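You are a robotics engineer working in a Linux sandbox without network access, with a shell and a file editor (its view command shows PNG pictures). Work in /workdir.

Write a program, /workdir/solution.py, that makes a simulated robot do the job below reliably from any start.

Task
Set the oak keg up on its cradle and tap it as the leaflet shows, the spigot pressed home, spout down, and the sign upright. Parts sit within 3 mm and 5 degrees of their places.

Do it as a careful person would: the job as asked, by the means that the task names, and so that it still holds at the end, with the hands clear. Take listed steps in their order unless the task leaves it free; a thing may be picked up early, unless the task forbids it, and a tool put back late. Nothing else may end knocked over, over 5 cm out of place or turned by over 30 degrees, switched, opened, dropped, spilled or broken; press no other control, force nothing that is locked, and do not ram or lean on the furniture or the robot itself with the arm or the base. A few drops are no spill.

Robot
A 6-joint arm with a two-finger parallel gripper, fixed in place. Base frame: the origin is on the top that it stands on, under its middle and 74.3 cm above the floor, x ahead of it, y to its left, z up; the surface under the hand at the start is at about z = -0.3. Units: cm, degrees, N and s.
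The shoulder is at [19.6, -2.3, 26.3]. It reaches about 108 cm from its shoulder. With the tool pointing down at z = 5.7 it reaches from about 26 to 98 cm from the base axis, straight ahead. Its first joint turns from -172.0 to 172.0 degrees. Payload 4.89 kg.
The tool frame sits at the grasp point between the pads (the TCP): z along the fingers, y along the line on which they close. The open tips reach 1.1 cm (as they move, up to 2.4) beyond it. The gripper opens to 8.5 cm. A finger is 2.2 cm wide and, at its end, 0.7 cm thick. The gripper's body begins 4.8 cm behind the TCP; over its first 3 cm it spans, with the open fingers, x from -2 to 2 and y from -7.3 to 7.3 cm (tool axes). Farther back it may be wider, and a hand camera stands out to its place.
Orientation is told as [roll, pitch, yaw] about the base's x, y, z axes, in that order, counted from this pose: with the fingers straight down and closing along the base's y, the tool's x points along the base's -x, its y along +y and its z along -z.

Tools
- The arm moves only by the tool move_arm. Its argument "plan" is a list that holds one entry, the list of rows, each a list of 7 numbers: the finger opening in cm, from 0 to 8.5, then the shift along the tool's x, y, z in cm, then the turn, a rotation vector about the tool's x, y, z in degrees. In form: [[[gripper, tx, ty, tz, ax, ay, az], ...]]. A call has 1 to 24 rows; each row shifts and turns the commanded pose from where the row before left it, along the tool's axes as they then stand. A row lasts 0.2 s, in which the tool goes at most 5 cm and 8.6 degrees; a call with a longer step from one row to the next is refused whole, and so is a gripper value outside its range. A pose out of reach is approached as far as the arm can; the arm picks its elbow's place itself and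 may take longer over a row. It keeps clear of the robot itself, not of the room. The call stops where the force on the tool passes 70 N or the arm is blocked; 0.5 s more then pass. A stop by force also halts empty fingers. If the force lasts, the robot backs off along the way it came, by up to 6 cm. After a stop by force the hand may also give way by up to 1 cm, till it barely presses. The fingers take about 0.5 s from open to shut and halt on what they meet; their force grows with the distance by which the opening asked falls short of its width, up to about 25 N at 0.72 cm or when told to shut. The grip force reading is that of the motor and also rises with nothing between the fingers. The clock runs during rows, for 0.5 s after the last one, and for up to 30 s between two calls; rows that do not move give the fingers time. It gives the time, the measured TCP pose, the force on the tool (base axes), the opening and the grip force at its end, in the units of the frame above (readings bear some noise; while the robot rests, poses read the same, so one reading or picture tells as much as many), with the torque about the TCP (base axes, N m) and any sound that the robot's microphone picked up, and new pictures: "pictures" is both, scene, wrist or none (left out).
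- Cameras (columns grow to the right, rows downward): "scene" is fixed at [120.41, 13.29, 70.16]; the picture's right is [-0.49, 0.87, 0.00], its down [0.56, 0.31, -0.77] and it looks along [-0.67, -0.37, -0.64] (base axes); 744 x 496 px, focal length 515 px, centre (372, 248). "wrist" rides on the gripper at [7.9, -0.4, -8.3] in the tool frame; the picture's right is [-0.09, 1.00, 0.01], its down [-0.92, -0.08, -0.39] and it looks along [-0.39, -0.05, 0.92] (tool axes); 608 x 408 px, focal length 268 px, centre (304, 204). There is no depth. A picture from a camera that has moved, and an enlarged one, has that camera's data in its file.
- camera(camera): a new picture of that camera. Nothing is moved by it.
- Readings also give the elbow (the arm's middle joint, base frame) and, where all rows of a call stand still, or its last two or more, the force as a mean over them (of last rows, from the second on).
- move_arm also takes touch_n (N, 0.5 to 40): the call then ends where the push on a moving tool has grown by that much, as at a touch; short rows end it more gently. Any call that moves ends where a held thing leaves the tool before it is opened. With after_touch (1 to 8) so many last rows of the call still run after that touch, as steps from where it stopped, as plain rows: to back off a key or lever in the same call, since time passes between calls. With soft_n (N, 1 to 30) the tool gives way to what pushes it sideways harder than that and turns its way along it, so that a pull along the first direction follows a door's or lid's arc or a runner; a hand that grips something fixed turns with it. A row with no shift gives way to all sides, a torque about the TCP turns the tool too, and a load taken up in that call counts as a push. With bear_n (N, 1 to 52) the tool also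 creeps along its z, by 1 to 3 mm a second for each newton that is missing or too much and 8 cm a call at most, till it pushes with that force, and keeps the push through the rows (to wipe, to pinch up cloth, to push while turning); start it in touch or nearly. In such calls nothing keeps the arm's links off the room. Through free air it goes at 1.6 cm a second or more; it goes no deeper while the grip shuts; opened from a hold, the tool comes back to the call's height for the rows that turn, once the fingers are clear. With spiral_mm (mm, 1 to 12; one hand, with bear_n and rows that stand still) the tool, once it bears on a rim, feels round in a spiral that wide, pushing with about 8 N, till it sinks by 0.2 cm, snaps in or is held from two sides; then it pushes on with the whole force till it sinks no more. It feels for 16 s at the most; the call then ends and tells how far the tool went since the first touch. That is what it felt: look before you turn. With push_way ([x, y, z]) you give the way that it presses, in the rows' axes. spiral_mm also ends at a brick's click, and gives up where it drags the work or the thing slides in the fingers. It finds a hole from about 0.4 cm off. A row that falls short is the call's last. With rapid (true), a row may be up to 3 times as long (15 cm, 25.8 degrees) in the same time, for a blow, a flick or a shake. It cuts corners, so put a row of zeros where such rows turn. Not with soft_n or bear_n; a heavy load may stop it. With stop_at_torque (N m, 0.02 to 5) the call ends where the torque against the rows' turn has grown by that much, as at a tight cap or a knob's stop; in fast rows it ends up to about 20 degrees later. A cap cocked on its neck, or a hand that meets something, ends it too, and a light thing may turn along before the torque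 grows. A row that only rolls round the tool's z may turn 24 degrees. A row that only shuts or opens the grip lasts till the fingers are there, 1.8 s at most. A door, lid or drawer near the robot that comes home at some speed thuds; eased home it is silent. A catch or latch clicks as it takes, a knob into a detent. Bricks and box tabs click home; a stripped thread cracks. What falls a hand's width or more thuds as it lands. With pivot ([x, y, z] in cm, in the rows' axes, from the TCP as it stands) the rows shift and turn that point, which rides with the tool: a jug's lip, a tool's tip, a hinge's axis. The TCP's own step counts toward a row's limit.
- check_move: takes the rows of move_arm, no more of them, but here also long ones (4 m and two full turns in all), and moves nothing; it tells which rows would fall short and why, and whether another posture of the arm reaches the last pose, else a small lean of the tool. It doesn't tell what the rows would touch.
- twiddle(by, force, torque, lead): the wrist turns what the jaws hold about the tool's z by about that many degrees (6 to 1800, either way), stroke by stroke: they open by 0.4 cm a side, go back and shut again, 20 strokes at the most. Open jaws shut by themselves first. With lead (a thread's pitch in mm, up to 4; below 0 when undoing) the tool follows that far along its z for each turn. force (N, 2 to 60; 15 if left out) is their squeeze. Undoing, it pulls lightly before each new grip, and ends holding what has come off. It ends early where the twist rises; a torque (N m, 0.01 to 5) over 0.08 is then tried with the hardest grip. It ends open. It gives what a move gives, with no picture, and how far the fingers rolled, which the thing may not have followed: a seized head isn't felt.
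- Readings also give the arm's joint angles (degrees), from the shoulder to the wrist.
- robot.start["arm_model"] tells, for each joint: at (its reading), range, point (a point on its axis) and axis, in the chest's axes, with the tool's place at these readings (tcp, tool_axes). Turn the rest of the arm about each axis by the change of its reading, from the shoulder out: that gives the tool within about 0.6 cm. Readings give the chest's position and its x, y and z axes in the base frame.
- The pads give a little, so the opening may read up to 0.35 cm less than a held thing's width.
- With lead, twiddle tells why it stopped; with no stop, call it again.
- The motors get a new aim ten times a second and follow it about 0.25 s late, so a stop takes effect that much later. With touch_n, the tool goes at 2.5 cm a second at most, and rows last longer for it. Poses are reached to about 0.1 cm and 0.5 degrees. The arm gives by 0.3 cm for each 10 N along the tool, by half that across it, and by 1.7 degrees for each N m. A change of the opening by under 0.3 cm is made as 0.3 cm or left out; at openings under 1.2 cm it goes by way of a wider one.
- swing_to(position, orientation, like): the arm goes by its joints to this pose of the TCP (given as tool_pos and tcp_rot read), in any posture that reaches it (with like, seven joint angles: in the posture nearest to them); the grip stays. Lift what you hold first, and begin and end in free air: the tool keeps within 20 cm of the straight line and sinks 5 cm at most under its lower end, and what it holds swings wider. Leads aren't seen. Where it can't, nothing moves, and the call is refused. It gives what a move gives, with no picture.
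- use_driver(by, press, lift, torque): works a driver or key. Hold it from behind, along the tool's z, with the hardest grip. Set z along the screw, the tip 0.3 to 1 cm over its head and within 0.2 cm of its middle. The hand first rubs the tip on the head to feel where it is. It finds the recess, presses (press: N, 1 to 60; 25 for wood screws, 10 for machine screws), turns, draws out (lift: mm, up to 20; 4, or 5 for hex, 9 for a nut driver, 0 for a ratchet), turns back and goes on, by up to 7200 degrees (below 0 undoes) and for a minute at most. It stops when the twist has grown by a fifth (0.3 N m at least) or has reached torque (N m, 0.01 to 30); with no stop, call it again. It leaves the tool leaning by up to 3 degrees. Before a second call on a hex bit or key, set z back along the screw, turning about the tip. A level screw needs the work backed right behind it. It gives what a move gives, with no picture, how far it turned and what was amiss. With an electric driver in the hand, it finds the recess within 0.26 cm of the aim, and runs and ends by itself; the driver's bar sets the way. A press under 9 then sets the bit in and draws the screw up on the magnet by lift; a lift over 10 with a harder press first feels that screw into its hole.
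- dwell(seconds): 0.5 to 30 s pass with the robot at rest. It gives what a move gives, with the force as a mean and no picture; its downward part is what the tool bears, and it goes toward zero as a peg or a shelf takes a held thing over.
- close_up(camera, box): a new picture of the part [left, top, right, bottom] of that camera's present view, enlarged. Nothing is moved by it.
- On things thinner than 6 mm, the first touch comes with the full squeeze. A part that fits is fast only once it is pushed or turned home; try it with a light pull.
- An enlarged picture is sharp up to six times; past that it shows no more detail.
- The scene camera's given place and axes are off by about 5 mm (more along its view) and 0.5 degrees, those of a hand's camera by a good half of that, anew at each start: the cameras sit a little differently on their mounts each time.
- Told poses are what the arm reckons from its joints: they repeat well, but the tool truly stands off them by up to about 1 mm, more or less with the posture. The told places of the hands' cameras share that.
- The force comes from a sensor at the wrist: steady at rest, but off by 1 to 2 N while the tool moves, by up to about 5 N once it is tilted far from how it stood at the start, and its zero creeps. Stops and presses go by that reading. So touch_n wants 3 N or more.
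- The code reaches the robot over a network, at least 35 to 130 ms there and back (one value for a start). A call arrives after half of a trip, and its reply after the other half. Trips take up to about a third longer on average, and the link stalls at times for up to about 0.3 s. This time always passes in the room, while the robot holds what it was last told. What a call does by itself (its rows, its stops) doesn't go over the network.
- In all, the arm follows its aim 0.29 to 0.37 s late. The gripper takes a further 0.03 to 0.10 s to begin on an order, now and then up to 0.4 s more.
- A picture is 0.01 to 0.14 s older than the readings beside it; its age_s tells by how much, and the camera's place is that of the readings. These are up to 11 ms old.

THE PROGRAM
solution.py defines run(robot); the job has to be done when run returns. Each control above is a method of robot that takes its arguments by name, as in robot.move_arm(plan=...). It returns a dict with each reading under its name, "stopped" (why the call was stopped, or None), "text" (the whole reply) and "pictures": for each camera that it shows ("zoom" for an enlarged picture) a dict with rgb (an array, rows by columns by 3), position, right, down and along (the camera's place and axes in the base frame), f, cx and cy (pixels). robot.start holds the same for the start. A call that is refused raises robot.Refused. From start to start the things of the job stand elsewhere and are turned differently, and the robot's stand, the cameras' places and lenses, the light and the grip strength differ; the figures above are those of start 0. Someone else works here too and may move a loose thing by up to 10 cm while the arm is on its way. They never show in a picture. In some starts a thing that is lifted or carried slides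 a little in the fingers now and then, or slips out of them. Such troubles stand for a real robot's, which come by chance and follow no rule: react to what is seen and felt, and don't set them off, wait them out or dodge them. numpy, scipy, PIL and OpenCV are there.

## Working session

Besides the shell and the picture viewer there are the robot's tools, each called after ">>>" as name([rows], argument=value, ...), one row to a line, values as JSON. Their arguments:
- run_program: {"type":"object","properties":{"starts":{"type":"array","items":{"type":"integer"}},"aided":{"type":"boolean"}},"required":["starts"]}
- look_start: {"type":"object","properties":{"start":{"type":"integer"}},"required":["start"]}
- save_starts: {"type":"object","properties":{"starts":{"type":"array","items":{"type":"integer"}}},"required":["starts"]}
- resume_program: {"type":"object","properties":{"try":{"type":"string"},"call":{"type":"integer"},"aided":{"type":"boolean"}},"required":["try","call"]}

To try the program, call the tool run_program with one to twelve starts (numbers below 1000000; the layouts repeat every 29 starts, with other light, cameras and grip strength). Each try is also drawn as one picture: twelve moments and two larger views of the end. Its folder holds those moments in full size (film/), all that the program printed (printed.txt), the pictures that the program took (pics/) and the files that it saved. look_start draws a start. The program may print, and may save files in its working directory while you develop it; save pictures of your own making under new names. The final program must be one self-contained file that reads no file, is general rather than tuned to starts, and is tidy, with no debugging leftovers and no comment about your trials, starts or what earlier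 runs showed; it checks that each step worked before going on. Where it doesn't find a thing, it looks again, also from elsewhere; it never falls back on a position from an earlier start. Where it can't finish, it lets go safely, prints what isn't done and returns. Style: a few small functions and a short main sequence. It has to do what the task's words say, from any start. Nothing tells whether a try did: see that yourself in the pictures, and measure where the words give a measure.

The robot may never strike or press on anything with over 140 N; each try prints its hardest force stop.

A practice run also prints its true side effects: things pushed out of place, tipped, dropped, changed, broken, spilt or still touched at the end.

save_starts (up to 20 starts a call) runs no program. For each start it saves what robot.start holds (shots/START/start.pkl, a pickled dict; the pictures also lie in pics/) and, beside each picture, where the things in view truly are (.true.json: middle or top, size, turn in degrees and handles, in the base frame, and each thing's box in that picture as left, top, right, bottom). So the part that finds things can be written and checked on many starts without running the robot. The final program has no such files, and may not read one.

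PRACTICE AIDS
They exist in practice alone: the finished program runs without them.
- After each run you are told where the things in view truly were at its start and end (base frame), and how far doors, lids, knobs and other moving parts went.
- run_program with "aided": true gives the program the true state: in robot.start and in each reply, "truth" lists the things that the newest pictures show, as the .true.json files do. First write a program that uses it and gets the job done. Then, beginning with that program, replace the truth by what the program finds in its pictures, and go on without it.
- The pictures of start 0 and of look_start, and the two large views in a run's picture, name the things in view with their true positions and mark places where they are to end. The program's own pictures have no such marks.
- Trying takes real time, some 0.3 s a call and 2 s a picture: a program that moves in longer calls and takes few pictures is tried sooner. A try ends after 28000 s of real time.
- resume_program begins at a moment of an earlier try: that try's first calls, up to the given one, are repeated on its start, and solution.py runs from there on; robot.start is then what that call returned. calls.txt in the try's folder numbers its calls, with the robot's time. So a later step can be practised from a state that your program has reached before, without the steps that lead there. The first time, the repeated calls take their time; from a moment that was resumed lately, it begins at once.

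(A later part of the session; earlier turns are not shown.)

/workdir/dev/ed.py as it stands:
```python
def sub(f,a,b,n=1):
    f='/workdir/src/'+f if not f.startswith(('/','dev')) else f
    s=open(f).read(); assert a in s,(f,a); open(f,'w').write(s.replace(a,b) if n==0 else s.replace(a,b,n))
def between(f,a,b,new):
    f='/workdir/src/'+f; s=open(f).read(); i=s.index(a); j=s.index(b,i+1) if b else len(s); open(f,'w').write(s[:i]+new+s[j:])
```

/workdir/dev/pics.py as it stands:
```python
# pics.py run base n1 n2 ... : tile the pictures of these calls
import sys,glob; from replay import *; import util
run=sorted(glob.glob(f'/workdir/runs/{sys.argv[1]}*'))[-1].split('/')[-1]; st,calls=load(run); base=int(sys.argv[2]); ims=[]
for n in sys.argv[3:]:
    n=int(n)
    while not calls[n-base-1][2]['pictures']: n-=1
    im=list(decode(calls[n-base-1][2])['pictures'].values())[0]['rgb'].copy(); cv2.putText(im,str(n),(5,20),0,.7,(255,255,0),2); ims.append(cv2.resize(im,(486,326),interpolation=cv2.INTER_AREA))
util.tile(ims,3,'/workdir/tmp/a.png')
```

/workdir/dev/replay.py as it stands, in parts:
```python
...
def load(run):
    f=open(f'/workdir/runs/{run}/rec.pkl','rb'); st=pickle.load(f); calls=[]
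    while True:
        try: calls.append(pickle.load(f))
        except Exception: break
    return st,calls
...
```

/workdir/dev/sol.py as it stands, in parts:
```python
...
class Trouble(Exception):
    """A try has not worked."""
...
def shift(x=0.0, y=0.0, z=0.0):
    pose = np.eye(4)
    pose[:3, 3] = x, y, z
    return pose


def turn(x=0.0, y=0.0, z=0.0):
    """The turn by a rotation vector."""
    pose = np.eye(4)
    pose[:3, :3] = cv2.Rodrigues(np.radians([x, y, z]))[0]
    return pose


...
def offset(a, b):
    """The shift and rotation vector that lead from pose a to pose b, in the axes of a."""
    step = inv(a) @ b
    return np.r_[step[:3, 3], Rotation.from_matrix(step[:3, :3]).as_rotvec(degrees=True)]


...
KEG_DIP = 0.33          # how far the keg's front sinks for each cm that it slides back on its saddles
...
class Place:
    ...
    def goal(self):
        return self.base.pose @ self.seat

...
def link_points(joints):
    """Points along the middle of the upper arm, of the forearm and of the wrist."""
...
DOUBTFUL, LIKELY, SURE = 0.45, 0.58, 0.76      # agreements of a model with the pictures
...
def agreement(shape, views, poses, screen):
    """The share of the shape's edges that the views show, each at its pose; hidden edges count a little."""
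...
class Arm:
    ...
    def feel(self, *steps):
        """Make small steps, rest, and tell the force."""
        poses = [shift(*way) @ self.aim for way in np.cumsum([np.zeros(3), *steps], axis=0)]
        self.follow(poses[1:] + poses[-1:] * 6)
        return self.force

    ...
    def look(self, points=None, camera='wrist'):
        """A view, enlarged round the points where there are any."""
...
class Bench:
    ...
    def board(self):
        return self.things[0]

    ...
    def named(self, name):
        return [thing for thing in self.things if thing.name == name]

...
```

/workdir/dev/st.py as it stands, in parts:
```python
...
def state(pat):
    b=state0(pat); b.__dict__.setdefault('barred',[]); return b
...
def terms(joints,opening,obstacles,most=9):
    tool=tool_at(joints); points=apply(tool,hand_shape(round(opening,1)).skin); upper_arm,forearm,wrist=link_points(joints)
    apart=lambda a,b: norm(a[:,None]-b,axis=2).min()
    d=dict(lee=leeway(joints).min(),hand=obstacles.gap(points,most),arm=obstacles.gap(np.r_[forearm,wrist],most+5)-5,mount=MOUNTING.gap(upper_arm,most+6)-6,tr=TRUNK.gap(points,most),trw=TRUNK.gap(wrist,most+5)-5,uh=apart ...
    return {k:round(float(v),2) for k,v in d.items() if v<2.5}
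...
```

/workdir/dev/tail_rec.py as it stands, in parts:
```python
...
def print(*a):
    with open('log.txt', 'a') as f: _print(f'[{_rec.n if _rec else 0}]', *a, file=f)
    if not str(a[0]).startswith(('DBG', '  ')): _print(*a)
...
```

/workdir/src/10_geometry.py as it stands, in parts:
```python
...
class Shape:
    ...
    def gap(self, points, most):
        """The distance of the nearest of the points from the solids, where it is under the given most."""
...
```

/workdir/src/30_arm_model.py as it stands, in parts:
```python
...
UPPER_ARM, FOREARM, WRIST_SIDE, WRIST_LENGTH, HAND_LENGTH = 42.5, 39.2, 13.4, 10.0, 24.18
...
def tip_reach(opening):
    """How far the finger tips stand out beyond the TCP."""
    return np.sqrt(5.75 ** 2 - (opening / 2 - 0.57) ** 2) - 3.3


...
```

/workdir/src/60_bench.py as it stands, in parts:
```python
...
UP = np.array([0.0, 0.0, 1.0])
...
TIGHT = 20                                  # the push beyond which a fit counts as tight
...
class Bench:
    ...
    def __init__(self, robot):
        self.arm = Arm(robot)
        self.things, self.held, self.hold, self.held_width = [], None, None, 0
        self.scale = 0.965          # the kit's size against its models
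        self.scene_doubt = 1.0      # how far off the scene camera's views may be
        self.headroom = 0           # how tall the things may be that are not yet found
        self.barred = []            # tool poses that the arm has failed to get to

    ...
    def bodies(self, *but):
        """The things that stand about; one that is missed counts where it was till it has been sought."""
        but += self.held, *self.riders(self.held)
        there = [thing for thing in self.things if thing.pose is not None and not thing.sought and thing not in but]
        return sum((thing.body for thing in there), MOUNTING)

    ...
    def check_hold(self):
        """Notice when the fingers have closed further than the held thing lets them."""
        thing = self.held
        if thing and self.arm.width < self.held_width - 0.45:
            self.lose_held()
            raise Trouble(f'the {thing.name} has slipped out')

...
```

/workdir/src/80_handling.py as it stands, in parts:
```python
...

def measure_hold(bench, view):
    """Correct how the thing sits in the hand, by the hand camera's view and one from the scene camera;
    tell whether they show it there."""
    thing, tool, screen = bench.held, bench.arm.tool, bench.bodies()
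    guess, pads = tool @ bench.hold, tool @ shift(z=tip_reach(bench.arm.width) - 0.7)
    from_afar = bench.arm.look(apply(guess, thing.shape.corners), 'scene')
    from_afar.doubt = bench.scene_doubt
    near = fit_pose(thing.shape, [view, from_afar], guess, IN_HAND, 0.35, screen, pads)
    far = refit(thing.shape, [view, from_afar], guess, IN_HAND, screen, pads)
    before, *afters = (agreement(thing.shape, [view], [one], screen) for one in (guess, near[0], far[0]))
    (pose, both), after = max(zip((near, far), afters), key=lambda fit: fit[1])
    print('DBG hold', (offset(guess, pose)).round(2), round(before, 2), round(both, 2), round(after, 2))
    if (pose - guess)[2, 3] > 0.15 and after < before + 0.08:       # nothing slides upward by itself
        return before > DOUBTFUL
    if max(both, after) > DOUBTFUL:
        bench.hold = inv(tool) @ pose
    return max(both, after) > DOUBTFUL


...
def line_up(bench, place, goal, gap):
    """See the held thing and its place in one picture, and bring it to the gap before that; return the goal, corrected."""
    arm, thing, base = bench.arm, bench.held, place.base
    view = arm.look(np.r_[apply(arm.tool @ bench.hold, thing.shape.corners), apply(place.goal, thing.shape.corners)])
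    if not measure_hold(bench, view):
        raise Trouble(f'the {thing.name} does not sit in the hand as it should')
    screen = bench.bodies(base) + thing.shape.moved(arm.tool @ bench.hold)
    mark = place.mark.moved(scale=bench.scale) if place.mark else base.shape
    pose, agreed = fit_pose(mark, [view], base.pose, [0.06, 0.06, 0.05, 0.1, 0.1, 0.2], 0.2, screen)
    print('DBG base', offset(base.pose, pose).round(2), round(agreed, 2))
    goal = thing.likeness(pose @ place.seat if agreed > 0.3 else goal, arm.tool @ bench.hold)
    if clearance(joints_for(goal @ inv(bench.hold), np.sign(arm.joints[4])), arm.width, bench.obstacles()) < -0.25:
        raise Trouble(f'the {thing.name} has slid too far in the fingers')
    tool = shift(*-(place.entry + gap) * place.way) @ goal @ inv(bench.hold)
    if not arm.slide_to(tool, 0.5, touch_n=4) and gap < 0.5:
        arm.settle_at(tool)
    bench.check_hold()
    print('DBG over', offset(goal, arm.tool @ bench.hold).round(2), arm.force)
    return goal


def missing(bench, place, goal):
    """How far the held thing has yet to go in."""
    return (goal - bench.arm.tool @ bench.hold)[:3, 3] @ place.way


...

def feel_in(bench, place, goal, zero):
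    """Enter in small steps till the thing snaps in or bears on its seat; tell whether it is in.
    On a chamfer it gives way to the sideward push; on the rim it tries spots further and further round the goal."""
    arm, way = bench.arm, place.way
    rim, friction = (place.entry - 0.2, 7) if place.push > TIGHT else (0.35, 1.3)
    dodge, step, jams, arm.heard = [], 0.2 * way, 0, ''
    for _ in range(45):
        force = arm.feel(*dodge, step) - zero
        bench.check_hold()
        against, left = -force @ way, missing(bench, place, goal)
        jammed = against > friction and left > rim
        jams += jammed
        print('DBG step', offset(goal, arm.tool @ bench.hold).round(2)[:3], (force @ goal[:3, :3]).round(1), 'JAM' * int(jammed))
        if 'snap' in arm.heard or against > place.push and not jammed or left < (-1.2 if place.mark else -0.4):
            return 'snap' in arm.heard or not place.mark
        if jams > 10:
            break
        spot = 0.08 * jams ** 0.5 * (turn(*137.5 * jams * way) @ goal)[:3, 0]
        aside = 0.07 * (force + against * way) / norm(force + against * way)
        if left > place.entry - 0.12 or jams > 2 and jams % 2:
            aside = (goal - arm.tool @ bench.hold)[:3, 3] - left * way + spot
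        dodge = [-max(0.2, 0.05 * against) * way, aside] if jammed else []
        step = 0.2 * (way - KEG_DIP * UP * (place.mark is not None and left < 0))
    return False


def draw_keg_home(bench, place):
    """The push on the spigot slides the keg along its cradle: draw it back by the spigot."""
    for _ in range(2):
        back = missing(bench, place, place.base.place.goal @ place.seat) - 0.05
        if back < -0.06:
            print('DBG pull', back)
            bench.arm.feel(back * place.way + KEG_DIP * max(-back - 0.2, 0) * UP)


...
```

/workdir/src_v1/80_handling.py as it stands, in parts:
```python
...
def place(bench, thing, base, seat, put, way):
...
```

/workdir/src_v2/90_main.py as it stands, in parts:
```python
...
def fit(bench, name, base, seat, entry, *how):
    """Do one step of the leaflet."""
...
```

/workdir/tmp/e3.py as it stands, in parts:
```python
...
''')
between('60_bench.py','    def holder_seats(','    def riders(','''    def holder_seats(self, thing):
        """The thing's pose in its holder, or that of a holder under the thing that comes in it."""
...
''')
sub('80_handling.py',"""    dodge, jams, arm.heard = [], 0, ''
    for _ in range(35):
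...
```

```bash
cd /workdir && W=110 ./L 038_start19 | sed -n '/^\[357\] ====/,/^\[679\]/p' | grep -v "register\|base \[0. 0. 0. 0\|neighb" | awk '!/step/ || /JAM/' | head -120
```

```text
[357] ==== spigot [-21.68 27.8 3.26]
[362] before spigot [0.03 0.02 -0. 0.06 0.06 0.05] 0.94 lean 3 cost 15 5
[364] grip 2.24 2.25 [0.9 0.4 0.06] None
[367] hold [-0.01 -0.03 0.05 0.35 -0.26 0.45] 0.79 0.75 0.82
[373] hold [0.03 -0.01 -0. -0.47 -0.03 -0.11] 0.85 0.78 0.82
[373] base [0.01 0.04 0.06 0. 0. -0.] 0.14
[374] over [0.1 -2.53 -0.1 0.28 0. 0.18] [1.1 -0.9 -0.6]
[376] hold [-0.03 0.02 0.03 0.06 -0.06 0.] 0.8 0.78 0.81
[376] base [0.02 0.04 0.05 0. 0. -0.] 0.43
[379] over [0.04 -2.11 0. -0.26 -0.06 0.18] [0.9 0.2 -0.1]
[383] step [0.03 -1.38 -0.01] [0.2 -3.2 0.1] JAM
[384] step [0.06 -1.36 0.] [-1.5 -2.8 0.] JAM
[386] step [0. -1.22 -0.01] [-0.1 -2.5 0.4] JAM
[387] step [0.04 -1.19 -0.09] [0. -2.8 2.3] JAM
[388] step [0.12 -1.2 -0.09] [-0.8 -2.6 1.2] JAM
[397] SOUND heard: snap
[397] pull -0.5518922565890578
[398] pull -0.09140154217503624
[411] also keg [0.11 -0.05 0.06 0.04 0.08 0.02] 0.83
[411] seen spigot [-0.04 -0.05 -0.13 0.54 0.06 -0.08] 0.91
[411] inspected spigot [-0.04 -0.09 -0.07 0.44 -0.09 -0.12]
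[411] ==== handle [-7.22 40.64 35.93]
[416] before handle [-0.01 0.02 -0.01 0.07 0.06 0.07] 0.85 lean 10 cost 24 8
[418] grip 3.15 3.19 [0.8 0.99 0.5] None
[424] hold [0. 0.04 -0. 0.83 -0.05 -0.02] 0.84 0.71 0.84
[426] STOP stopped in row 12: the held thing left the tool; the commanded pose is now the measured one
[426] SOUND heard: thud
[426] the handle has slipped out
[432] seen handle [-0.09 0.06 -0.12 -0.13 0.06 0.18] 0.0
[454] found handle [4] 0.86 [24.67 -40.04 0.77] 97.8
[454] ==== handle [-8.28 30. 104.19]
[459] before handle [0.01 0.01 -0.02 0.09 0.14 0.01] 0.9 lean 12 cost 235 5
[461] grip 0.88 0.88 [0.37 -0.36 -0.18] None
[467] hold [0.04 0.04 0.06 0.02 -0.52 -0.05] 0.54 0.82 0.57
[474] hold [-0.02 -0.02 0.1 0.62 0.24 -0.31] 0.3 0.79 0.55
[475] over [-0.06 -0.76 -0.13 -0.03 0.09 -0.24] [1.4 0.1 0.]
[477] hold [0.02 0. 0.02 0.03 0.11 -0.4] 0.59 0.8 0.54
[479] over [-0.03 -0.27 -0.04 0.01 0.07 0.04] [0.6 0.9 -0.2]
[480] down [0.01 0.27 -0.06 0.11 0.07 0.04] [1.3 1.1 0.2]
[488] seen handle [-0.12 -0.18 0.12 0.27 0.67 -0.23] 0.93
[488] inspected handle [-0.12 0.09 0.06 0.38 0.74 -0.19]
[488] ==== handle [-8.18 26.35 97.18]
[494] before handle [-0. 0.01 -0.01 0.17 -0.28 -0.05] 0.89 lean 48 cost 95 13
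[496] grip 3.15 3.19 [-1.43 -0.94 0.91] None
[502] hold [-0.01 0.04 -0.05 -0.91 0.15 0.03] 0.85 0.84 0.87
[502] there is no way to put the handle there
[509] hold [-0.02 0.15 -0.01 1.31 -0.04 0.15] 0.84 0.84 0.85
[510] over [0. 0.02 0.77 0.15 0.1 0.] [2.4 -3. 0.5]
[512] hold [0.02 -0.04 -0.04 -0.46 0.16 -0.08] 0.82 0.84 0.85
[513] over [0.03 -0.01 0.27 -0.01 -0.07 -0.06] [1.7 -2.7 0.8]
[514] down [-0.01 -0.03 -0.06 0.09 -0.07 -0.06] [1.9 -2.9 1.4]
[522] seen handle [-0.03 -0.02 -0.05 -0.28 0.27 0.19] 0.87
[522] inspected handle [-0.03 -0.05 -0.11 -0.19 0.2 0.13]
[522] ==== handle [-7.07 26.06 89.82]
[527] before handle [0.05 -0.05 -0.04 0.07 -0.2 -0.05] 0.81 lean 0 cost 20 0
[529] grip 3.15 3.19 [0.58 0.95 -0.37] None
[535] hold [-0.01 0.09 -0.02 1.09 0.28 0.01] 0.82 0.71 0.82
[541] hold [0.01 0.01 -0.02 -0.34 -0.16 -0.15] 0.85 0.8 0.84
[541] base [-0.19 0.26 0. -0. -0.01 -0.06] 0.55
[542] over [-0.05 0.02 2.43 0.17 -0.05 0.05] [0.6 -0.4 -0.4]
[544] hold [0.01 -0.01 -0.02 -0.72 0.07 0.06] 0.76 0.76 0.78
[544] base [0. 0. -0. -0. 0. -0.] 0.05
[545] over [-0.05 0.06 2.04 0.15 0.02 0.1] [0.7 -0.1 -0.1]
[570] also keg [-0.05 0.3 0. 0.45 -0.08 -0.91] 0.84
[570] also spigot [-0.19 0.29 -0. -0.66 0.08 -0.85] 0.81
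[570] seen handle [-0.07 -0.28 0.33 -4.87 -0.2 0.05] 0.89
[570] inspected handle [0.14 -0.53 0.28 -4.71 -0.17 0.09]
[580] neck 0.87 0.72
[580] seen keg [-0.06 0.3 -0.07 0.43 -0.17 -0.9] 0.87
[588] seen spigot [-0.17 0.31 0.01 -0.73 0.49 -0.31] 0.84
[588] ==== keg [0.29 0.33 0.93]
[593] before keg [0.01 -0.04 0.07 -0.08 -0.01 -0.01] 0.91 lean 0 cost 15 0
[595] grip 3.71 3.75 [0.33 0.63 2.24] None
[598] hold [-0.01 0.02 0.04 -0.06 -0.02 -0.1] 0.81 0.9 0.89
[604] hold [0.01 -0.01 -0.02 0.01 0.01 -0.12] 0.9 0.91 0.88
[604] base [-0.01 0.02 0.01 0.01 -0.01 -0.11] 0.58
[605] over [-0.02 -0.02 2.13 0.1 0.16 0.07] [0.6 -0.6 -4.8]
[607] hold [-0.03 0.01 -0.02 0.02 0.06 0.01] 0.86 0.9 0.88
[607] base [-0.02 0.02 0. 0.01 -0. -0.1] 0.57
[608] over [-0.02 -0.03 1.72 0.12 0.21 0.07] [0.2 0.3 -4.9]
[609] down [-0.02 0.03 -0. 0.12 0.21 0.07] [0.9 0.1 -5.5]
[621] also spigot [0.03 0.04 0.01 -0.46 -0.59 -0.47] 0.65
[621] neck 0.89 0.76
[621] seen keg [-0. 0.06 -0.13 -0.14 -0.21 0.02] 0.89
[621] inspected keg [-0.05 0.11 -0.13 -0. 0. -0.01]
[621] ==== handle [0.07 0.33 5.79]
[626] before handle [-0.11 0.18 0. 0.04 0.04 0.68] 0.85 lean 15 cost 24 28
[628] grip 3.15 3.19 [-0.24 -0.59 1.17] None
[634] hold [0.07 -0.11 0. -3.05 -0.36 0.01] 0.69 0.78 0.87
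[640] hold [-0.02 -0.03 -0.01 -0.11 -0.02 0.03] 0.84 0.79 0.85
[640] base [0.03 0. -0.05 0.02 -0.02 -0.24] 0.88
[641] over [-0.07 0.01 2.39 0.02 0.13 0.27] [0.5 -0.6 0.3]
[643] hold [-0.01 0.1 -0.11 -0.39 0.06 0.09] 0.85 0.8 0.86
[643] base [0.03 0.01 -0.05 0.02 -0.02 -0.33] 0.83
[644] over [-0. 0.03 1.96 -0.07 -0.19 -0.04] [0.5 0.4 0.2]
[647] step [-0.1 -0.03 1.47] [0.7 -1.2 3.8] JAM
[648] step [0.02 -0.07 1.49] [1. -1.3 3.7] JAM
[649] step [0.09 -0.12 1.47] [-0.1 0. 3.3] JAM
[650] step [0.09 -0.16 1.44] [0.5 -0.9 3.9] JAM
[651] step [0.09 -0.16 1.49] [-0. -0.3 2.8] JAM
[652] step [0.09 0.07 1.44] [0.5 -1.5 3.4] JAM
[653] step [0.18 0.01 1.46] [0.6 -1.2 3.7] JAM
[654] step [-0.1 0.21 1.42] [0.6 -0.4 1.6] JAM
[656] step [-0.06 0.23 1.2] [0.4 1. 2.] JAM
[657] step [-0.18 -0.08 1.21] [1.5 2.1 2.] JAM
```

```bash
cd /workdir && cat > dev/track.py <<'E'
# track.py run name n0 n1: true positions over time
import sys; from replay import *
st,calls=load(sys.argv[1]); last=None; ln=0
for n,(nm,kw,r) in enumerate(calls,1):
    if int(sys.argv[3])<=n<=int(sys.argv[4]):
        for t in r.get('truth') or []:
            if sys.argv[2] in t['name']:
                v=np.r_[t['centre'],t['yaw']/10]
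                if last is None or np.abs(v-last).max()>0.025: print(f'{ln}->{n}',t['centre'],t['yaw']); last=v
                ln=n; break
E
./P dev/track.py 038_start19 'oak keg' 357 680; echo;  ./P dev/track.py 038_start6 'oak keg' 440 730; ./P dev/pics.py 038_start6 0 589 590 592 593 675 676
```

```text
0->357 [48.0, -34.6, 11.2] 176.0
381->382 [48.0, -34.7, 11.2] 176.0
382->383 [48.0, -34.8, 11.2] 176.0
385->386 [48.0, -34.9, 11.2] 176.0
387->388 [48.0, -35.0, 11.2] 176.0
389->390 [48.0, -35.0, 11.2] 177.0
390->391 [47.9, -35.0, 11.2] 177.0
391->392 [48.0, -35.0, 11.2] 177.0
393->394 [47.9, -35.0, 11.2] 177.0
396->397 [48.0, -35.1, 11.2] 176.0
397->398 [47.9, -34.7, 11.2] 176.0
398->399 [47.9, -34.6, 11.2] 176.0
509->510 [48.0, -34.8, 11.2] 175.0
513->514 [48.0, -34.9, 11.2] 175.0
555->556 [48.0, -34.8, 11.3] 175.0
556->557 [48.0, -34.9, 11.2] 175.0
595->596 [48.0, -34.9, 14.3] 175.0
599->600 [48.0, -34.6, 14.8] 176.0
604->605 [48.0, -34.6, 13.4] 176.0
607->608 [48.0, -34.6, 13.0] 176.0
608->609 [48.0, -34.6, 11.2] 176.0
609->610 [48.0, -34.7, 11.2] 176.0
646->647 [48.0, -34.6, 11.2] 176.0
647->648 [48.0, -34.7, 11.2] 176.0
648->649 [48.0, -34.6, 11.2] 176.0
650->651 [48.0, -34.7, 11.2] 176.0
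653->654 [48.0, -34.8, 11.2] 176.0
656->657 [48.0, -34.5, 11.2] 175.0
664->665 [48.0, -34.4, 11.2] 175.0
665->666 [48.0, -34.5, 11.2] 175.0

0->440 [34.7, -15.1, 11.0] -89.0
681->682 [34.6, -15.1, 11.1] -89.0
682->683 [34.8, -15.1, 11.0] -89.0
685->686 [34.7, -15.1, 11.0] -89.0
688->689 [34.7, -15.2, 11.1] -89.0
689->690 [34.9, -15.1, 11.0] -89.0
691->692 [35.0, -15.1, 11.0] -90.0
692->693 [35.0, -15.1, 11.1] -90.0
693->694 [35.0, -15.1, 11.0] -90.0
```

View /workdir/tmp/a.png

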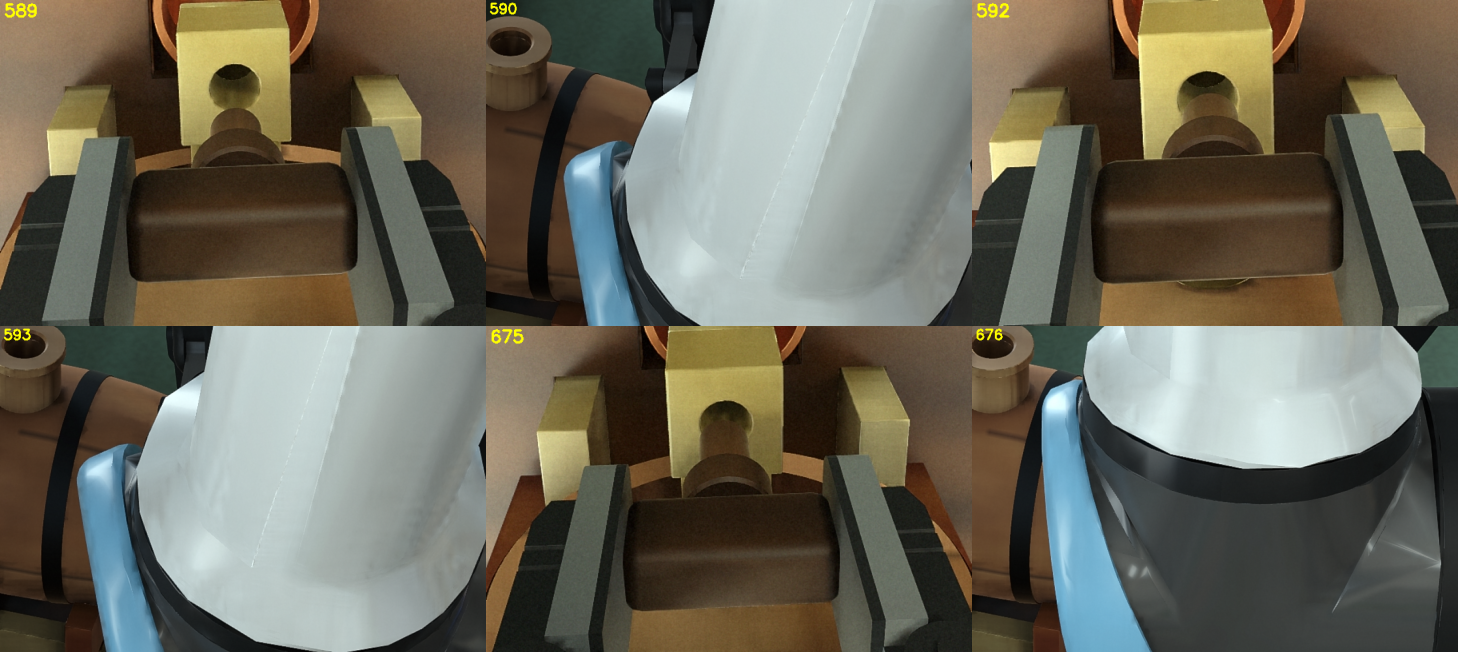

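```bash
cd /workdir && sed -n 1,147p src/30_arm_model.py; cat > dev/t1.py <<'E'
from st import *
b=state('038_start19/state_488*'); calls=load('038_start19')[1]
h=b.named('handle')[0]
for n in (496,502,507,510,513,514):
    while calls[n-1][0]!='move_arm': n-=1
    b.arm.reading=r=calls[n-1][2]; b.arm.aim=b.arm.tool
    j=b.arm.joints
    print(n,j,r['joint angles'],offset(b.board.pose,b.arm.tool)[:3],terms(j,b.arm.width,b.named('keg')[0].body+b.named('spigot')[0].body))
E
./P dev/t1.py;  ./P dev/pics.py 038_start19 0 508 509 512
```

```text
# ---------------------------------------------------------------- the robot's build

DOWN = turn(y=180)                                  # the tool at roll, pitch and yaw 0
SHOULDER = np.array([6.0, 0.0, 26.3])               # where the first two axes cross
UPPER_ARM, FOREARM, WRIST_SIDE, WRIST_LENGTH, HAND_LENGTH = 42.5, 39.2, 13.4, 10.0, 24.18
HAND_CAMERA = (7.9, 0, -8.3)
JOINT_LIMITS = np.array([[-165, 165], [-90, 108], [7, 158.8], [-44, 268], [15, 155], [-171, 171]])
EXITS = [(0, 0, 0), (0, 0, 5), (0, 0, 10), (0, 0, 17), (0, 0, 26), (8, 0, 8), (-8, 0, 8), (14, 0, 20), (-14, 0, 20),
         (12, 0, 2), (0, -10, 0), (0, 10, 0)]       # straight moves with which a swing may begin: outward, aside, up


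def tip_reach(opening):
    """How far the finger tips stand out beyond the TCP."""
    return np.sqrt(5.75 ** 2 - (opening / 2 - 0.57) ** 2) - 3.3


@lru_cache(maxsize=None)
def hand_shape(opening):
    """The gripper and its camera in the tool frame; the two pads come first."""
    half, tip = opening / 2, tip_reach(opening)

    def link(width, *corners):
        return Shape([np.array([(x, y, z) for y, z in corners for x in (-width, width)])])

    pad = block((-1.1, 1.1), (half, half + 0.75), (tip - 3.75, tip))
    finger = (block((-0.75, 0.75), (half + 0.7, half + 1.4), (tip - 3.8, tip - 0.5))
              + block((-1.4, 1.4), (half + 0.1, half + 1.5), (tip - 5.2, tip - 3.75))
              + link(1.9, (half + 0.15, tip - 4.4), (half + 1.4, tip - 4.9), (2.0, -8.2), (0.7, -7.6))
              + link(0.8, (half + 1.4, tip - 3.8), (half + 3.2, tip - 4.4), (5.9 + 0.35 * half, tip - 8.8),
                     (5.6 + 0.25 * half, tip - 10.2), (3.0, -9.0)))
    body = (link(1.8, (-1.8, -4.8), (1.8, -4.8), (4.2, -8), (-4.2, -8), (4, -10), (-4, -10))
            + Shape(lathe((3.9, -20), (3.9, -10)).solids)
            + block((-5.5, -3), (-1.8, 1.8), (-12.1, -8.2))
            + block((3.5, 10.3), (-2.3, 2.3), (-12.4, -7.9)))
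    return pad + pad.moved(turn(z=180)) + finger + finger.moved(turn(z=180)) + body


MOUNTING = (block((-13.2, 15.3), (-21.8, 13.2), (6.5, 10.3)) + Shape(lathe((10, -1.5), (10, 7)).solids)
            + block((-11.5, -5.5), (-20, -14), (10, 120)))          # the robot's plate, its foot and its pole
TRUNK = Shape(lathe((7.5, 10), (7.5, 33)).solids).moved(shift(*SHOULDER[:2]))


def tool_at(joints):
    swing, upper, elbow, bend, side, roll = joints
    wrist = turn(z=swing) @ turn(y=upper) @ shift(z=UPPER_ARM) @ turn(y=elbow) @ shift(0, WRIST_SIDE, FOREARM)
    return (shift(*SHOULDER) @ wrist @ turn(y=-bend) @ shift(WRIST_LENGTH) @ turn(x=90 - side) @ DOWN
            @ turn(z=roll) @ shift(z=HAND_LENGTH))


def joints_for(tool, posture=1):
    """The joint angles, elbow up, for a tool pose; in posture -1 the wrist is turned over."""
    wrist = tool[:3, 3] - HAND_LENGTH * tool[:3, 2] - SHOULDER
    out = np.hypot(*wrist[:2])
    if out < WRIST_SIDE + 1:
        return np.zeros(6)
    swing = heading(wrist) - np.degrees(np.arcsin(WRIST_SIDE / out))
    axes = turn(z=-swing) @ tool @ DOWN
    pitch = np.arctan2(axes[0, 2], axes[2, 2]) + np.pi * (posture < 0)
    side, roll = posture * np.arccos(np.clip(-axes[1, 2], -1, 1)), np.arctan2(-posture * axes[1, 0], posture * axes[1, 1])
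    x, z = np.sqrt(out ** 2 - WRIST_SIDE ** 2) - WRIST_LENGTH * np.cos(pitch), wrist[2] + WRIST_LENGTH * np.sin(pitch)
    elbow = np.arccos(np.clip((x * x + z * z - UPPER_ARM ** 2 - FOREARM ** 2) / (2 * UPPER_ARM * FOREARM), -1, 1))
    upper = np.arctan2(x, z) - np.arctan2(FOREARM * np.sin(elbow), UPPER_ARM + FOREARM * np.cos(elbow))
    return np.array([swing, *np.degrees([upper, elbow, upper + elbow - pitch, side, roll])])


def leeway(joints):
    """How far each joint keeps from its limits; below 0 for a pose out of reach."""
    joints = np.r_[joints[:4], abs(joints[4]), joints[5]]
    return np.minimum(joints - JOINT_LIMITS[:, 0], JOINT_LIMITS[:, 1] - joints)


def link_points(joints):
    """Points along the middle of the upper arm, of the forearm and of the wrist."""
    shoulder = shift(*SHOULDER) @ turn(z=joints[0]) @ turn(y=joints[1])
    elbow = shoulder @ shift(z=UPPER_ARM) @ turn(y=joints[2])
    wrist = elbow @ shift(z=FOREARM) @ turn(y=-joints[3])
    bends = [(0, y, 0) for y in (0, 4, 8)] + [(x, WRIST_SIDE, 0) for x in (-1.5, 2, 6)]
    return (apply(shoulder, np.linspace([0, 13.8, 0], [0, 13.8, UPPER_ARM], 12)),
            apply(elbow, np.linspace([0, 0.7, 0], [0, 0.7, FOREARM], 12)),
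            np.r_[apply(wrist, bends), apply(tool_at(joints), [(0, 0, z) for z in (-26, -22)])])


def arm_shape(joints):
    """The arm's links, roughly."""
    cube = grid(*[(-4.5, 4.5)] * 3).reshape(-1, 1, 3)
    return sum((Shape([(points + cube).reshape(-1, 3)]) for points in link_points(joints)), TRUNK)


def clearance(joints, opening, obstacles, load=None, most=3.0):
    """How far the robot, and the points of a load in its tool frame, keep from the obstacles; below 0 out of reach."""
    tool = tool_at(joints)
    hand = apply(tool, hand_shape(round(opening, 1)).skin)
    points = hand if load is None else np.r_[hand, apply(tool, load)]
    upper_arm, forearm, wrist = link_points(joints)

    def apart(a, b):
        return norm(a[:, None] - b, axis=2).min()

    return min(obstacles.gap(points, most), obstacles.gap(np.r_[forearm, wrist], most + 5) - 5,
               MOUNTING.gap(upper_arm, most + 6) - 6, TRUNK.gap(points, most), TRUNK.gap(wrist, most + 5) - 5,
               apart(upper_arm, points[::20]) - 8, apart(upper_arm, wrist) - 10,
               2.5 * (apart(forearm, points[::20]) - 4.5), 2 + 0.6 * np.delete(leeway(joints), 4).min())


def straight(a, b, step=3.0, turn_step=6.0):
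    """Poses along the straight way from a to b, without a."""
    way = offset(a, b)
    count = int(max(norm(way[:3]) / step, norm(way[3:]) / turn_step)) + 1
    return [a @ nudge(way * i / count) for i in range(1, count + 1)]


def swung(first, last):
    """Joint angles that turn evenly from the first to the last, starting and ending gently."""
    coarse = [tool_at(joints) for joints in np.linspace(first, last, 9)]
    steps = np.array([offset(p, q) for p, q in zip(coarse, coarse[1:])])
    count = int(8 * max(norm(steps[:, :3], axis=1).max() / 4.2, norm(steps[:, 3:], axis=1).max() / 7.5)) + 1
    shares = np.cumsum([0.33, 0.67] + [1] * max(count - 2, 0) + [0.67, 0.33])
    return [first + (last - first) * share / shares[-1] for share in shares]


def routes(first, last, room):
    """Ways from the first joint angles to the last, first those on which room(joints) stays most ample."""
    ends = [(tool_at(joints)[:3, 3], max(room(joints), least) - 0.1) for joints, least in ((first, -1), (last, -0.1))]

    def clear(way):
        return all(room(joints) >= min(ample, *(need + 0.15 * norm(tool_at(joints)[:3, 3] - end) for end, need in ends))
                   for joints in way)

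    def exits(joints):
        pose = tool_at(joints)
        outward = turn(z=heading(pose[:3, 3] - SHOULDER))
        ways = [(up + 1.5 * np.hypot(out, aside), straight(pose, shift(*apply(outward, [out, aside, up])) @ pose))
                for out, aside, up in EXITS]
        ways = [(cost, [joints_for(one, np.sign(joints[4])) for one in poses]) for cost, poses in ways]
        return [(cost, way) for cost, way in ways if clear(way)]

    for ample in 2.5, 1.2, 0.5:
        pairs = sorted(itertools.product(exits(first), exits(last)), key=lambda pair: pair[0][0] + pair[1][0])
        for detour in [None] + list(itertools.product((15, -10), (100, 70), (0, -90, 90))):
            for (_, out), (_, back) in pairs[::len(pairs) // 5 + 1 if detour else 1]:
                middle = (out[-1] + back[-1]) / 2
                by = [np.r_[middle[0], detour[:2], middle[3:5], detour[2]]] if detour else []
                swing = [joints for a, b in itertools.pairwise([out[-1], *by, back[-1]]) for joints in swung(a, b)]
                if clear(swing[::5]) and clear(swing):
                    yield out + out[-1:] + swing + back[-1:] + back[::-1] + [last]


496 [ -9.82  56.    89.81 151.99 137.39 -98.02] [-9.8, 56.0, 0.0, 89.8, 151.8, 137.4, -97.9] [-23.92 -20.21   1.03] {}
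500 [ -9.84  52.08  90.63 148.92 137.39 -98.04] [-9.8, 52.0, 0.0, 90.6, 148.8, 137.4, -97.9] [-23.93 -20.19   4.62] {}
507 [-35.77  51.65 117.76 215.46  65.85 -21.69] [-35.7, 51.6, 0.0, 117.8, 215.5, 65.9, -21.6] [-21.87 -18.02   4.6 ] {'arm': 0.55}
510 [-35.51  53.01 117.11 215.14  66.74 -21.62] [-35.5, 53.0, 0.0, 117.1, 215.2, 66.7, -21.6] [-21.84 -17.98   3.2 ] {'arm': 0.28}
513 [-35.47  53.93 116.88 216.23  66.85 -21.69] [-35.5, 53.9, 0.0, 117.0, 216.2, 66.8, -21.7] [-21.84 -17.99   2.72] {'arm': 0.35}
514 [-35.47  54.48 116.77 216.77  66.81 -21.65] [-35.5, 54.4, 0.0, 116.8, 216.7, 66.8, -21.7] [-21.8  -18.03   2.39] {'arm': 0.38}
```

```bash
cd /workdir && cat >> dev/t1.py <<'E'
u,f,w=link_points(j); K=b.named('keg')[0].body; S=b.named('spigot')[0].body
print(np.array([K.gap(p[None],20) for p in f]),np.array([K.gap(p[None],20) for p in w]))
print(np.array([S.gap(p[None],20) for p in f]),np.array([S.gap(p[None],20) for p in w]))
E
./P dev/t1.py | tail -2; sed -n '/def gap/,/return/p' src/10_geometry.py
```

```text
[20.   20.   20.   20.   19.   15.54 15.04 14.54 12.7   9.77  7.26  5.42] [ 5.65  6.16  9.57 14.72 13.44 11.97 10.52 10.49]
[20.   20.   20.   20.   20.   20.   20.   17.71 14.19 10.66  8.66  8.2 ] [ 8.56  6.48  5.38 10.55  9.25  7.97 11.99  9.42]
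    def gap(self, points, most):
        """The distance of the nearest of the points from the solids, where it is under the given most."""
        points, least = np.ascontiguousarray(points.T), most
        low, high = self.bounds[:, 0] - most, self.bounds[:, 1] + most
        for i in np.flatnonzero(((low < points.max(1)) & (high > points.min(1))).all(1)):
            close = points[:, ((points > low[i, :, None]) & (points < high[i, :, None])).all(0)]
            if close.size:
                least = min(least, (self.faces[i][:, :3] @ close + self.faces[i][:, 3:]).max(0).min())
        return least
```

View /workdir/runs/038_start19/film.png

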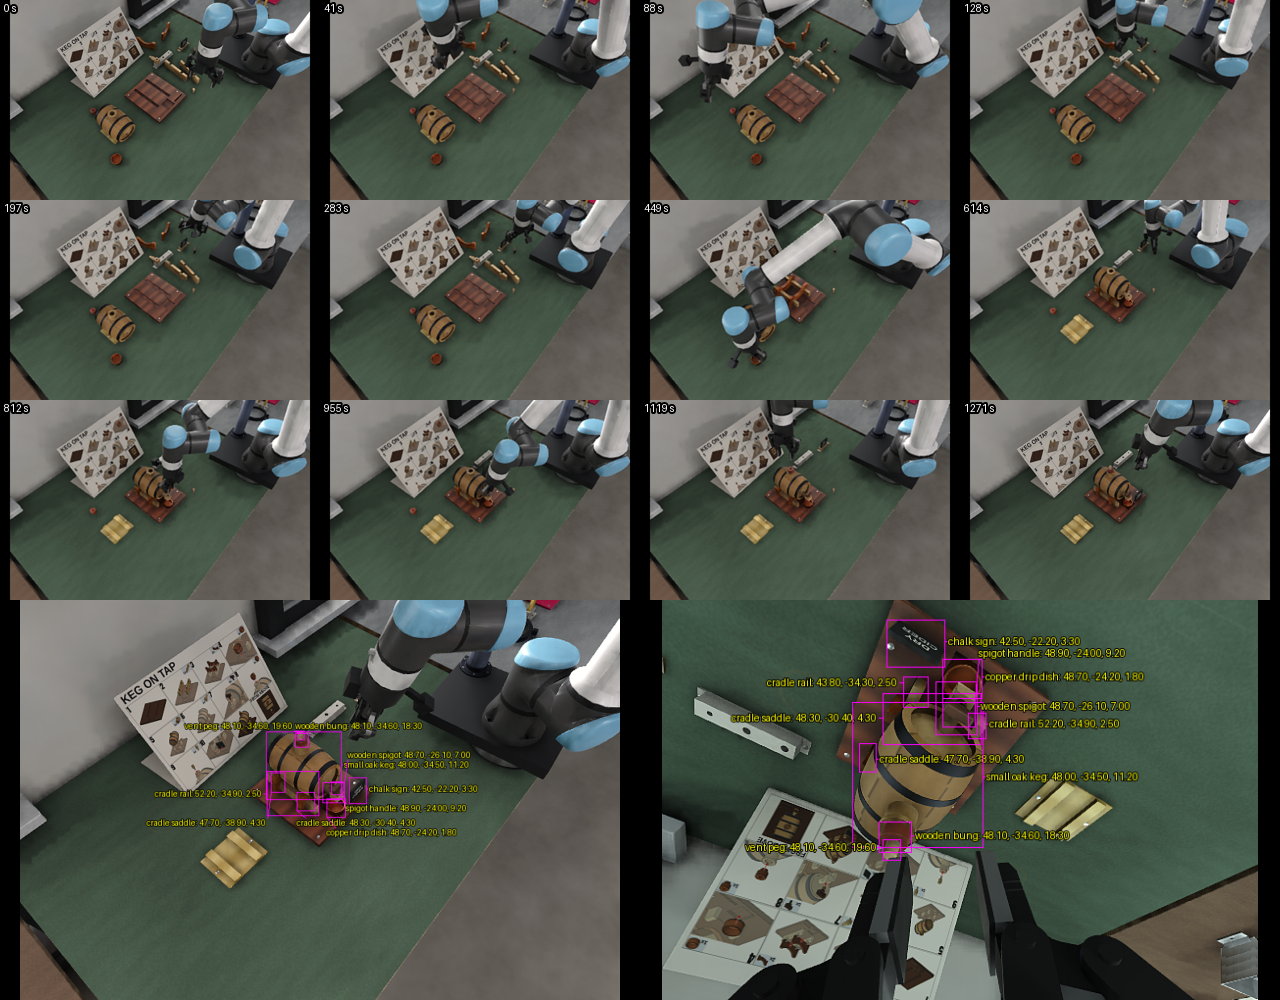

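```bash
cd /workdir && cat > dev/t2.py <<'E'
from ed import *
sub('30_arm_model.py',"for y in (0, 4, 8)] + [(x, WRIST_SIDE, 0) for x in (-1.5, 2, 6)]","for y in (-3, 0, 4, 8)] + [(x, WRIST_SIDE, 0) for x in (-3, 0, 3, 6)]")
sub('30_arm_model.py',"for z in (-26, -22)]","for z in (-27, -24.5, -22)]")
between('80_handling.py','def feel_in','def draw_keg_home','''def feel_in(bench, place, goal, zero):
    """Enter in small steps till the thing snaps in or bears on its seat; tell whether it is in.
    On the rim it tries spots ever further round the goal; deeper in it gives way to the sideward push."""
    arm, way = bench.arm, place.way
    free_till, friction = (place.entry - 0.2, 7) if place.push > TIGHT else (0.35, 1.3)
    dodge, step, jams, spots, arm.heard = [], 0.2 * way, 0, 0, ''
    for _ in range(45):
        force = arm.feel(*dodge, step) - zero
        bench.check_hold()
        against, left, dodge = -force @ way, missing(bench, place, goal), []
        jammed = against > friction and left > free_till
        print('DBG step', offset(goal, arm.tool @ bench.hold).round(2)[:3], (force @ goal[:3, :3]).round(1), 'JAM' * int(jammed))
        if 'snap' in arm.heard or against > place.push and not jammed or left < (-1.2 if place.mark else -0.4):
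            return 'snap' in arm.heard or not place.mark
        if jammed:
            jams += 1
            aside = 0.07 * (force + against * way) / norm(force + against * way)
            if place.entry - left < (0.12 if jams < 3 else 0.35):
                spots += 1
                spot = 0.08 * spots ** 0.5 * (turn(*137.5 * spots * way) @ goal)[:3, 0]
                aside = spot + (goal - arm.tool @ bench.hold)[:3, 3] - left * way
            dodge = [-max(0.2, 0.05 * against) * way, aside]
        if spots > 9 or jams - spots > 5:
            break
        step = 0.2 * (way - KEG_DIP * UP * (place.mark is not None and left < 0))
    return False


''')
sub('80_handling.py','''def measure_hold(bench, view):
    """Correct how the thing sits in the hand, by the hand camera's view and one from the scene camera;
    tell whether they show it there."""
    thing, tool, screen = bench.held, bench.arm.tool, bench.bodies()
    guess, pads = tool @ bench.hold, tool @ shift(z=tip_reach(bench.arm.width) - 0.7)
''','''def measure_hold(bench, view, enough=1.0):
    """Correct how the thing sits in the hand, by the hand camera's view and one from the scene camera,
    unless the first agrees well enough as it is; tell whether they show it there."""
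    thing, tool, screen = bench.held, bench.arm.tool, bench.bodies()
    guess, pads = tool @ bench.hold, tool @ shift(z=tip_reach(bench.arm.width) - 0.7)
    bench.hold_agreed = before = agreement(thing.shape, [view], [guess], screen)
    if before > max(enough, DOUBTFUL):
        return True
''')
sub('80_handling.py','''    before, *afters = (agreement(thing.shape, [view], [one], screen) for one in (guess, near[0], far[0]))
    (pose, both), after = max(zip((near, far), afters), key=lambda fit: fit[1])
''','''    pose, both, after = max([(*fit, agreement(thing.shape, [view], fit[:1], screen)) for fit in (near, far)], key=lambda fit: fit[2])
''')
sub('80_handling.py',"        bench.hold = inv(tool) @ pose\n","        bench.hold, bench.hold_agreed = inv(tool) @ pose, after\n")
sub('80_handling.py',"""    if not measure_hold(bench, view):
        raise Trouble(f'the {thing.name} does not sit""","""    if not measure_hold(bench, view, bench.hold_agreed - 0.08 if close else 1):      # close up, their edges mingle
        raise Trouble(f'the {thing.name} does not sit""")
sub('80_handling.py',"    arm, thing, base = bench.arm, bench.held, place.base\n    view = arm.look(np.r_","    arm, thing, base, close = bench.arm, bench.held, place.base, gap < 0.5\n    view = arm.look(np.r_")
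sub('80_handling.py',"touch_n=4) and gap < 0.5:","touch_n=4) and close:")
sub('60_bench.py',"        self.things, self.held, self.hold, self.held_width = [], None, None, 0\n","        self.things, self.held, self.held_width = [], None, 0\n        self.hold, self.hold_agreed = None, 1       # the held thing's pose in the tool frame, and how well it was last seen so\n")
E
./P dev/t2.py && ./build.sh && W=110 ./L 038_start0 | sed -n '/^\[409\] ====/,/^\[559\]/p;/^\[752\] ====/,/^\[999\]/p' | grep -v "register\|base \[0. 0. 0. 0\|neighb" | head -70
```

```text
[409] ==== dish [-0.81 39.41 0.03]
[414] before dish [-0. -0.02 -0.02 0.11 -0.05 0.81] 0.87 lean 0 cost 15 0
[416] grip 4.44 4.45 [-1.86 0.44 -0.59] None
[419] hold [0.02 0.01 0.01 -0.07 0.01 0.] 0.89 0.87 0.9
[421] STOP stopped in row 6: the held thing left the tool; the commanded pose is now the measured one
[421] SOUND heard: thud
[421] the dish has slipped out
[427] seen dish [-0.42 0.04 -0.01 2.55 11.58 3.09] 0.15
[449] found dish [4] 0.86 [92.86 -23.81 1.9] 89.8
[452] opening 0.803921568627451
[452] ==== dish [0.35 39.43 89.79]
[458] before dish [-0.01 -0.01 -0. 0.69 0.21 -0.03] 0.84 lean 42 cost 90 132
[459] grip 8.5 4.45 [0.1 -1. -1.2] stopped in row 6: the force on the tool changed by as much as was asked; th
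[461] the fingers did not get the dish
[470] seen dish [0.01 -0.02 -0. 0.05 -0.03 -0.19] 0.85
[470] ==== dish [0.36 39.44 89.85]
[476] before dish [-0.02 -0.01 -0.01 0.61 0.24 -0.02] 0.86 lean 42 cost 100 118
[478] grip 0.17 4.45 [-1.01 -1.54 -0.84] None
[480] the fingers did not get the dish
[488] seen dish [-0.21 0.23 -0.02 4.19 1.72 -0.09] 0.12
[510] found dish [2] 0.85 [96.23 -25.36 1.96] 91.1
[514] opening 0.7355540765099187
[514] ==== dish [0.41 43.01 91.06]
[521] before dish [-0.01 -0.01 -0.03 -0.87 0.07 0.05] 0.68 lean 53 cost 63 95
[523] grip 4.27 4.45 [-2.15 1.69 5.41] None
[524] STOP stopped in row 5: the held thing left the tool; the commanded pose is now the measured one
[524] the dish has slipped out
[532] seen dish [-0.26 -0.03 0.49 4.26 6.65 -0.83] 0.09
[556] found dish [2] 0.71 [96.87 -26.95 1.6] 89.3
[556] tumbled dish 0.85 [96.79 -27.07 1.88] 90.4
[559] opening 0.778359646307162
[752] ==== handle [-8. 20.16 97.99]
[758] before handle [-0.03 0.02 -0.08 0.08 -0.23 -0.02] 0.8 lean 48 cost 130 6
[760] grip 3.17 3.16 [-1.12 1.61 1.13] None
[764] STOP stopped in row 5: the held thing left the tool; the commanded pose is now the measured one
[764] the handle has slipped out
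[772] seen handle [0.07 -0.67 0.5 -18.22 0.79 0.54] 0.15
[794] found handle [7] 0.3 [73.47 -22.41 2.53] 11.4
[794] tumbled handle 0.45 [73.43 -25.24 1.31] 11.9
[800] found handle [2] 0.33 [73.48 -28.65 1.41] 0.6
[800] tumbled handle 0.69 [72.58 -26.82 3.04] 18.4
[806] found handle [5] 0.36 [72.5 -25.2 1.69] 23.2
[806] tumbled handle 0.43 [72.78 -25.66 1.63] 2.4
[814] found handle [2] 0.06 [55.72 -15.15 8.06] 7.3
[814] tumbled handle 0.37 [57.22 -13.77 2.5] 28.0
[814] ==== handle [-5.56 21.4 89.29]
[820] before handle [0.1 0.06 0.01 2.26 -5.57 17.96] 0.11 lean 18 cost 20 0
[820] the handle is not where it was
[829] seen handle [-0.08 -0.23 0.37 -12.21 4.76 -0.11] 0.61
[829] ==== handle [-5.3 21.1 93.15]
[835] before handle [0.08 -0.07 -0.05 0. 0.02 -0.03] 0.04 lean 10 cost 30 0
[835] the handle is not where it was
[844] seen handle [0.06 0.34 0.27 9.6 1.93 -0.14] 0.31
[866] found handle [12] 0.45 [73.4 -26.43 2.66] 13.3
[866] tumbled handle 0.45 [73.42 -26.89 1.69] 11.7
[872] found handle [2] 0 [73.7 -23.2 0.54] 1.0
[872] tumbled handle 0.43 [72.86 -26.13 1.83] 14.5
[880] found handle [3] 0 [61.2 -37.8 -0.33] 5.9
[880] tumbled handle 0.34 [60.13 -37.66 2.06] 2.0
[888] found handle [5] 0.52 [58.63 -36.54 2.34] 8.7
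[888] tumbled handle 0.37 [56.14 -37.35 7.75] 5.2
[894] seen handle [0.12 0.05 -0.02 -0.25 -1.59 0.08] 0.61
[894] ==== handle [-5.34 21.04 92.8]
[900] before handle [0.04 0.15 0.08 0.01 -0.05 0.08] 0.04 lean 20 cost 39 0
[900] the handle is not where it was
[909] seen handle [-0.8 0.17 -0.29 3.44 17.79 4.52] 0.37
[933] found handle [5] 0.39 [57.99 -37.78 1.21] 3.0
[933] tumbled handle 0.39 [58.31 -37.79 1.31] 2.9
[939] found handle [6] 0.35 [73.54 -26.3 2.02] 6.2
[939] tumbled handle 0.47 [72.84 -26.73 1.65] 6.6
```

```bash
cd /workdir && ./P dev/track.py 038_start0 'handle' 716 1010; ./P dev/track.py 038_start0 'dish' 450 560;  W=110 ./L 038_start0 | sed -n '/^\[962\] ====/,/^\[999\]/p'; ./P dev/pics.py 038_start0 0 458 476 768 776 797 800
```

```text
0->716 [46.2, -12.9, 0.5] 105.0
723->724 [46.1, -13.0, 0.5] 105.0
725->726 [46.1, -13.0, 0.7] 105.0
726->727 [46.1, -13.0, 1.0] 105.0
727->728 [46.1, -13.0, 4.1] 105.0
731->732 [59.1, -12.8, 12.3] 11.0
732->733 [71.7, -12.3, 12.8] -177.0
733->734 [71.7, -12.4, 2.8] -178.0
738->739 [71.7, -12.4, 1.3] -178.0
741->742 [71.6, -12.4, 0.9] -178.0
742->743 [71.7, -12.4, 0.6] -178.0
743->744 [71.6, -12.4, 0.5] -177.0
761->762 [71.6, -12.4, 0.7] -177.0
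762->763 [71.6, -12.4, 0.9] -177.0
763->764 [71.7, -7.8, 0.5] -179.0
1008->1009 [71.7, -7.8, 0.7] -179.0
1009->1010 [71.7, -7.8, 0.9] -179.0
0->450 [92.8, -23.8, 2.0] -3.0
477->478 [95.5, -24.7, 2.0] -37.0
478->479 [96.2, -25.4, 2.0] -35.0
522->523 [96.5, -25.8, 1.9] -25.0
523->524 [96.7, -27.1, 2.0] -45.0
[962] ==== handle [-5.3 21.04 92.94]
[967] neighbour peg 0.76
[968] before handle [-0.1 -0.29 -0.16 -0.03 0.13 -0.21] 0.05 lean 4 cost 38 0
[968] the handle is not where it was
[977] seen handle [-0.06 -0. -0.08 2.32 -0.96 -1.69] 0.46
[999] found handle [2] 0 [71.35 -10.21 0.55] 6.4
```

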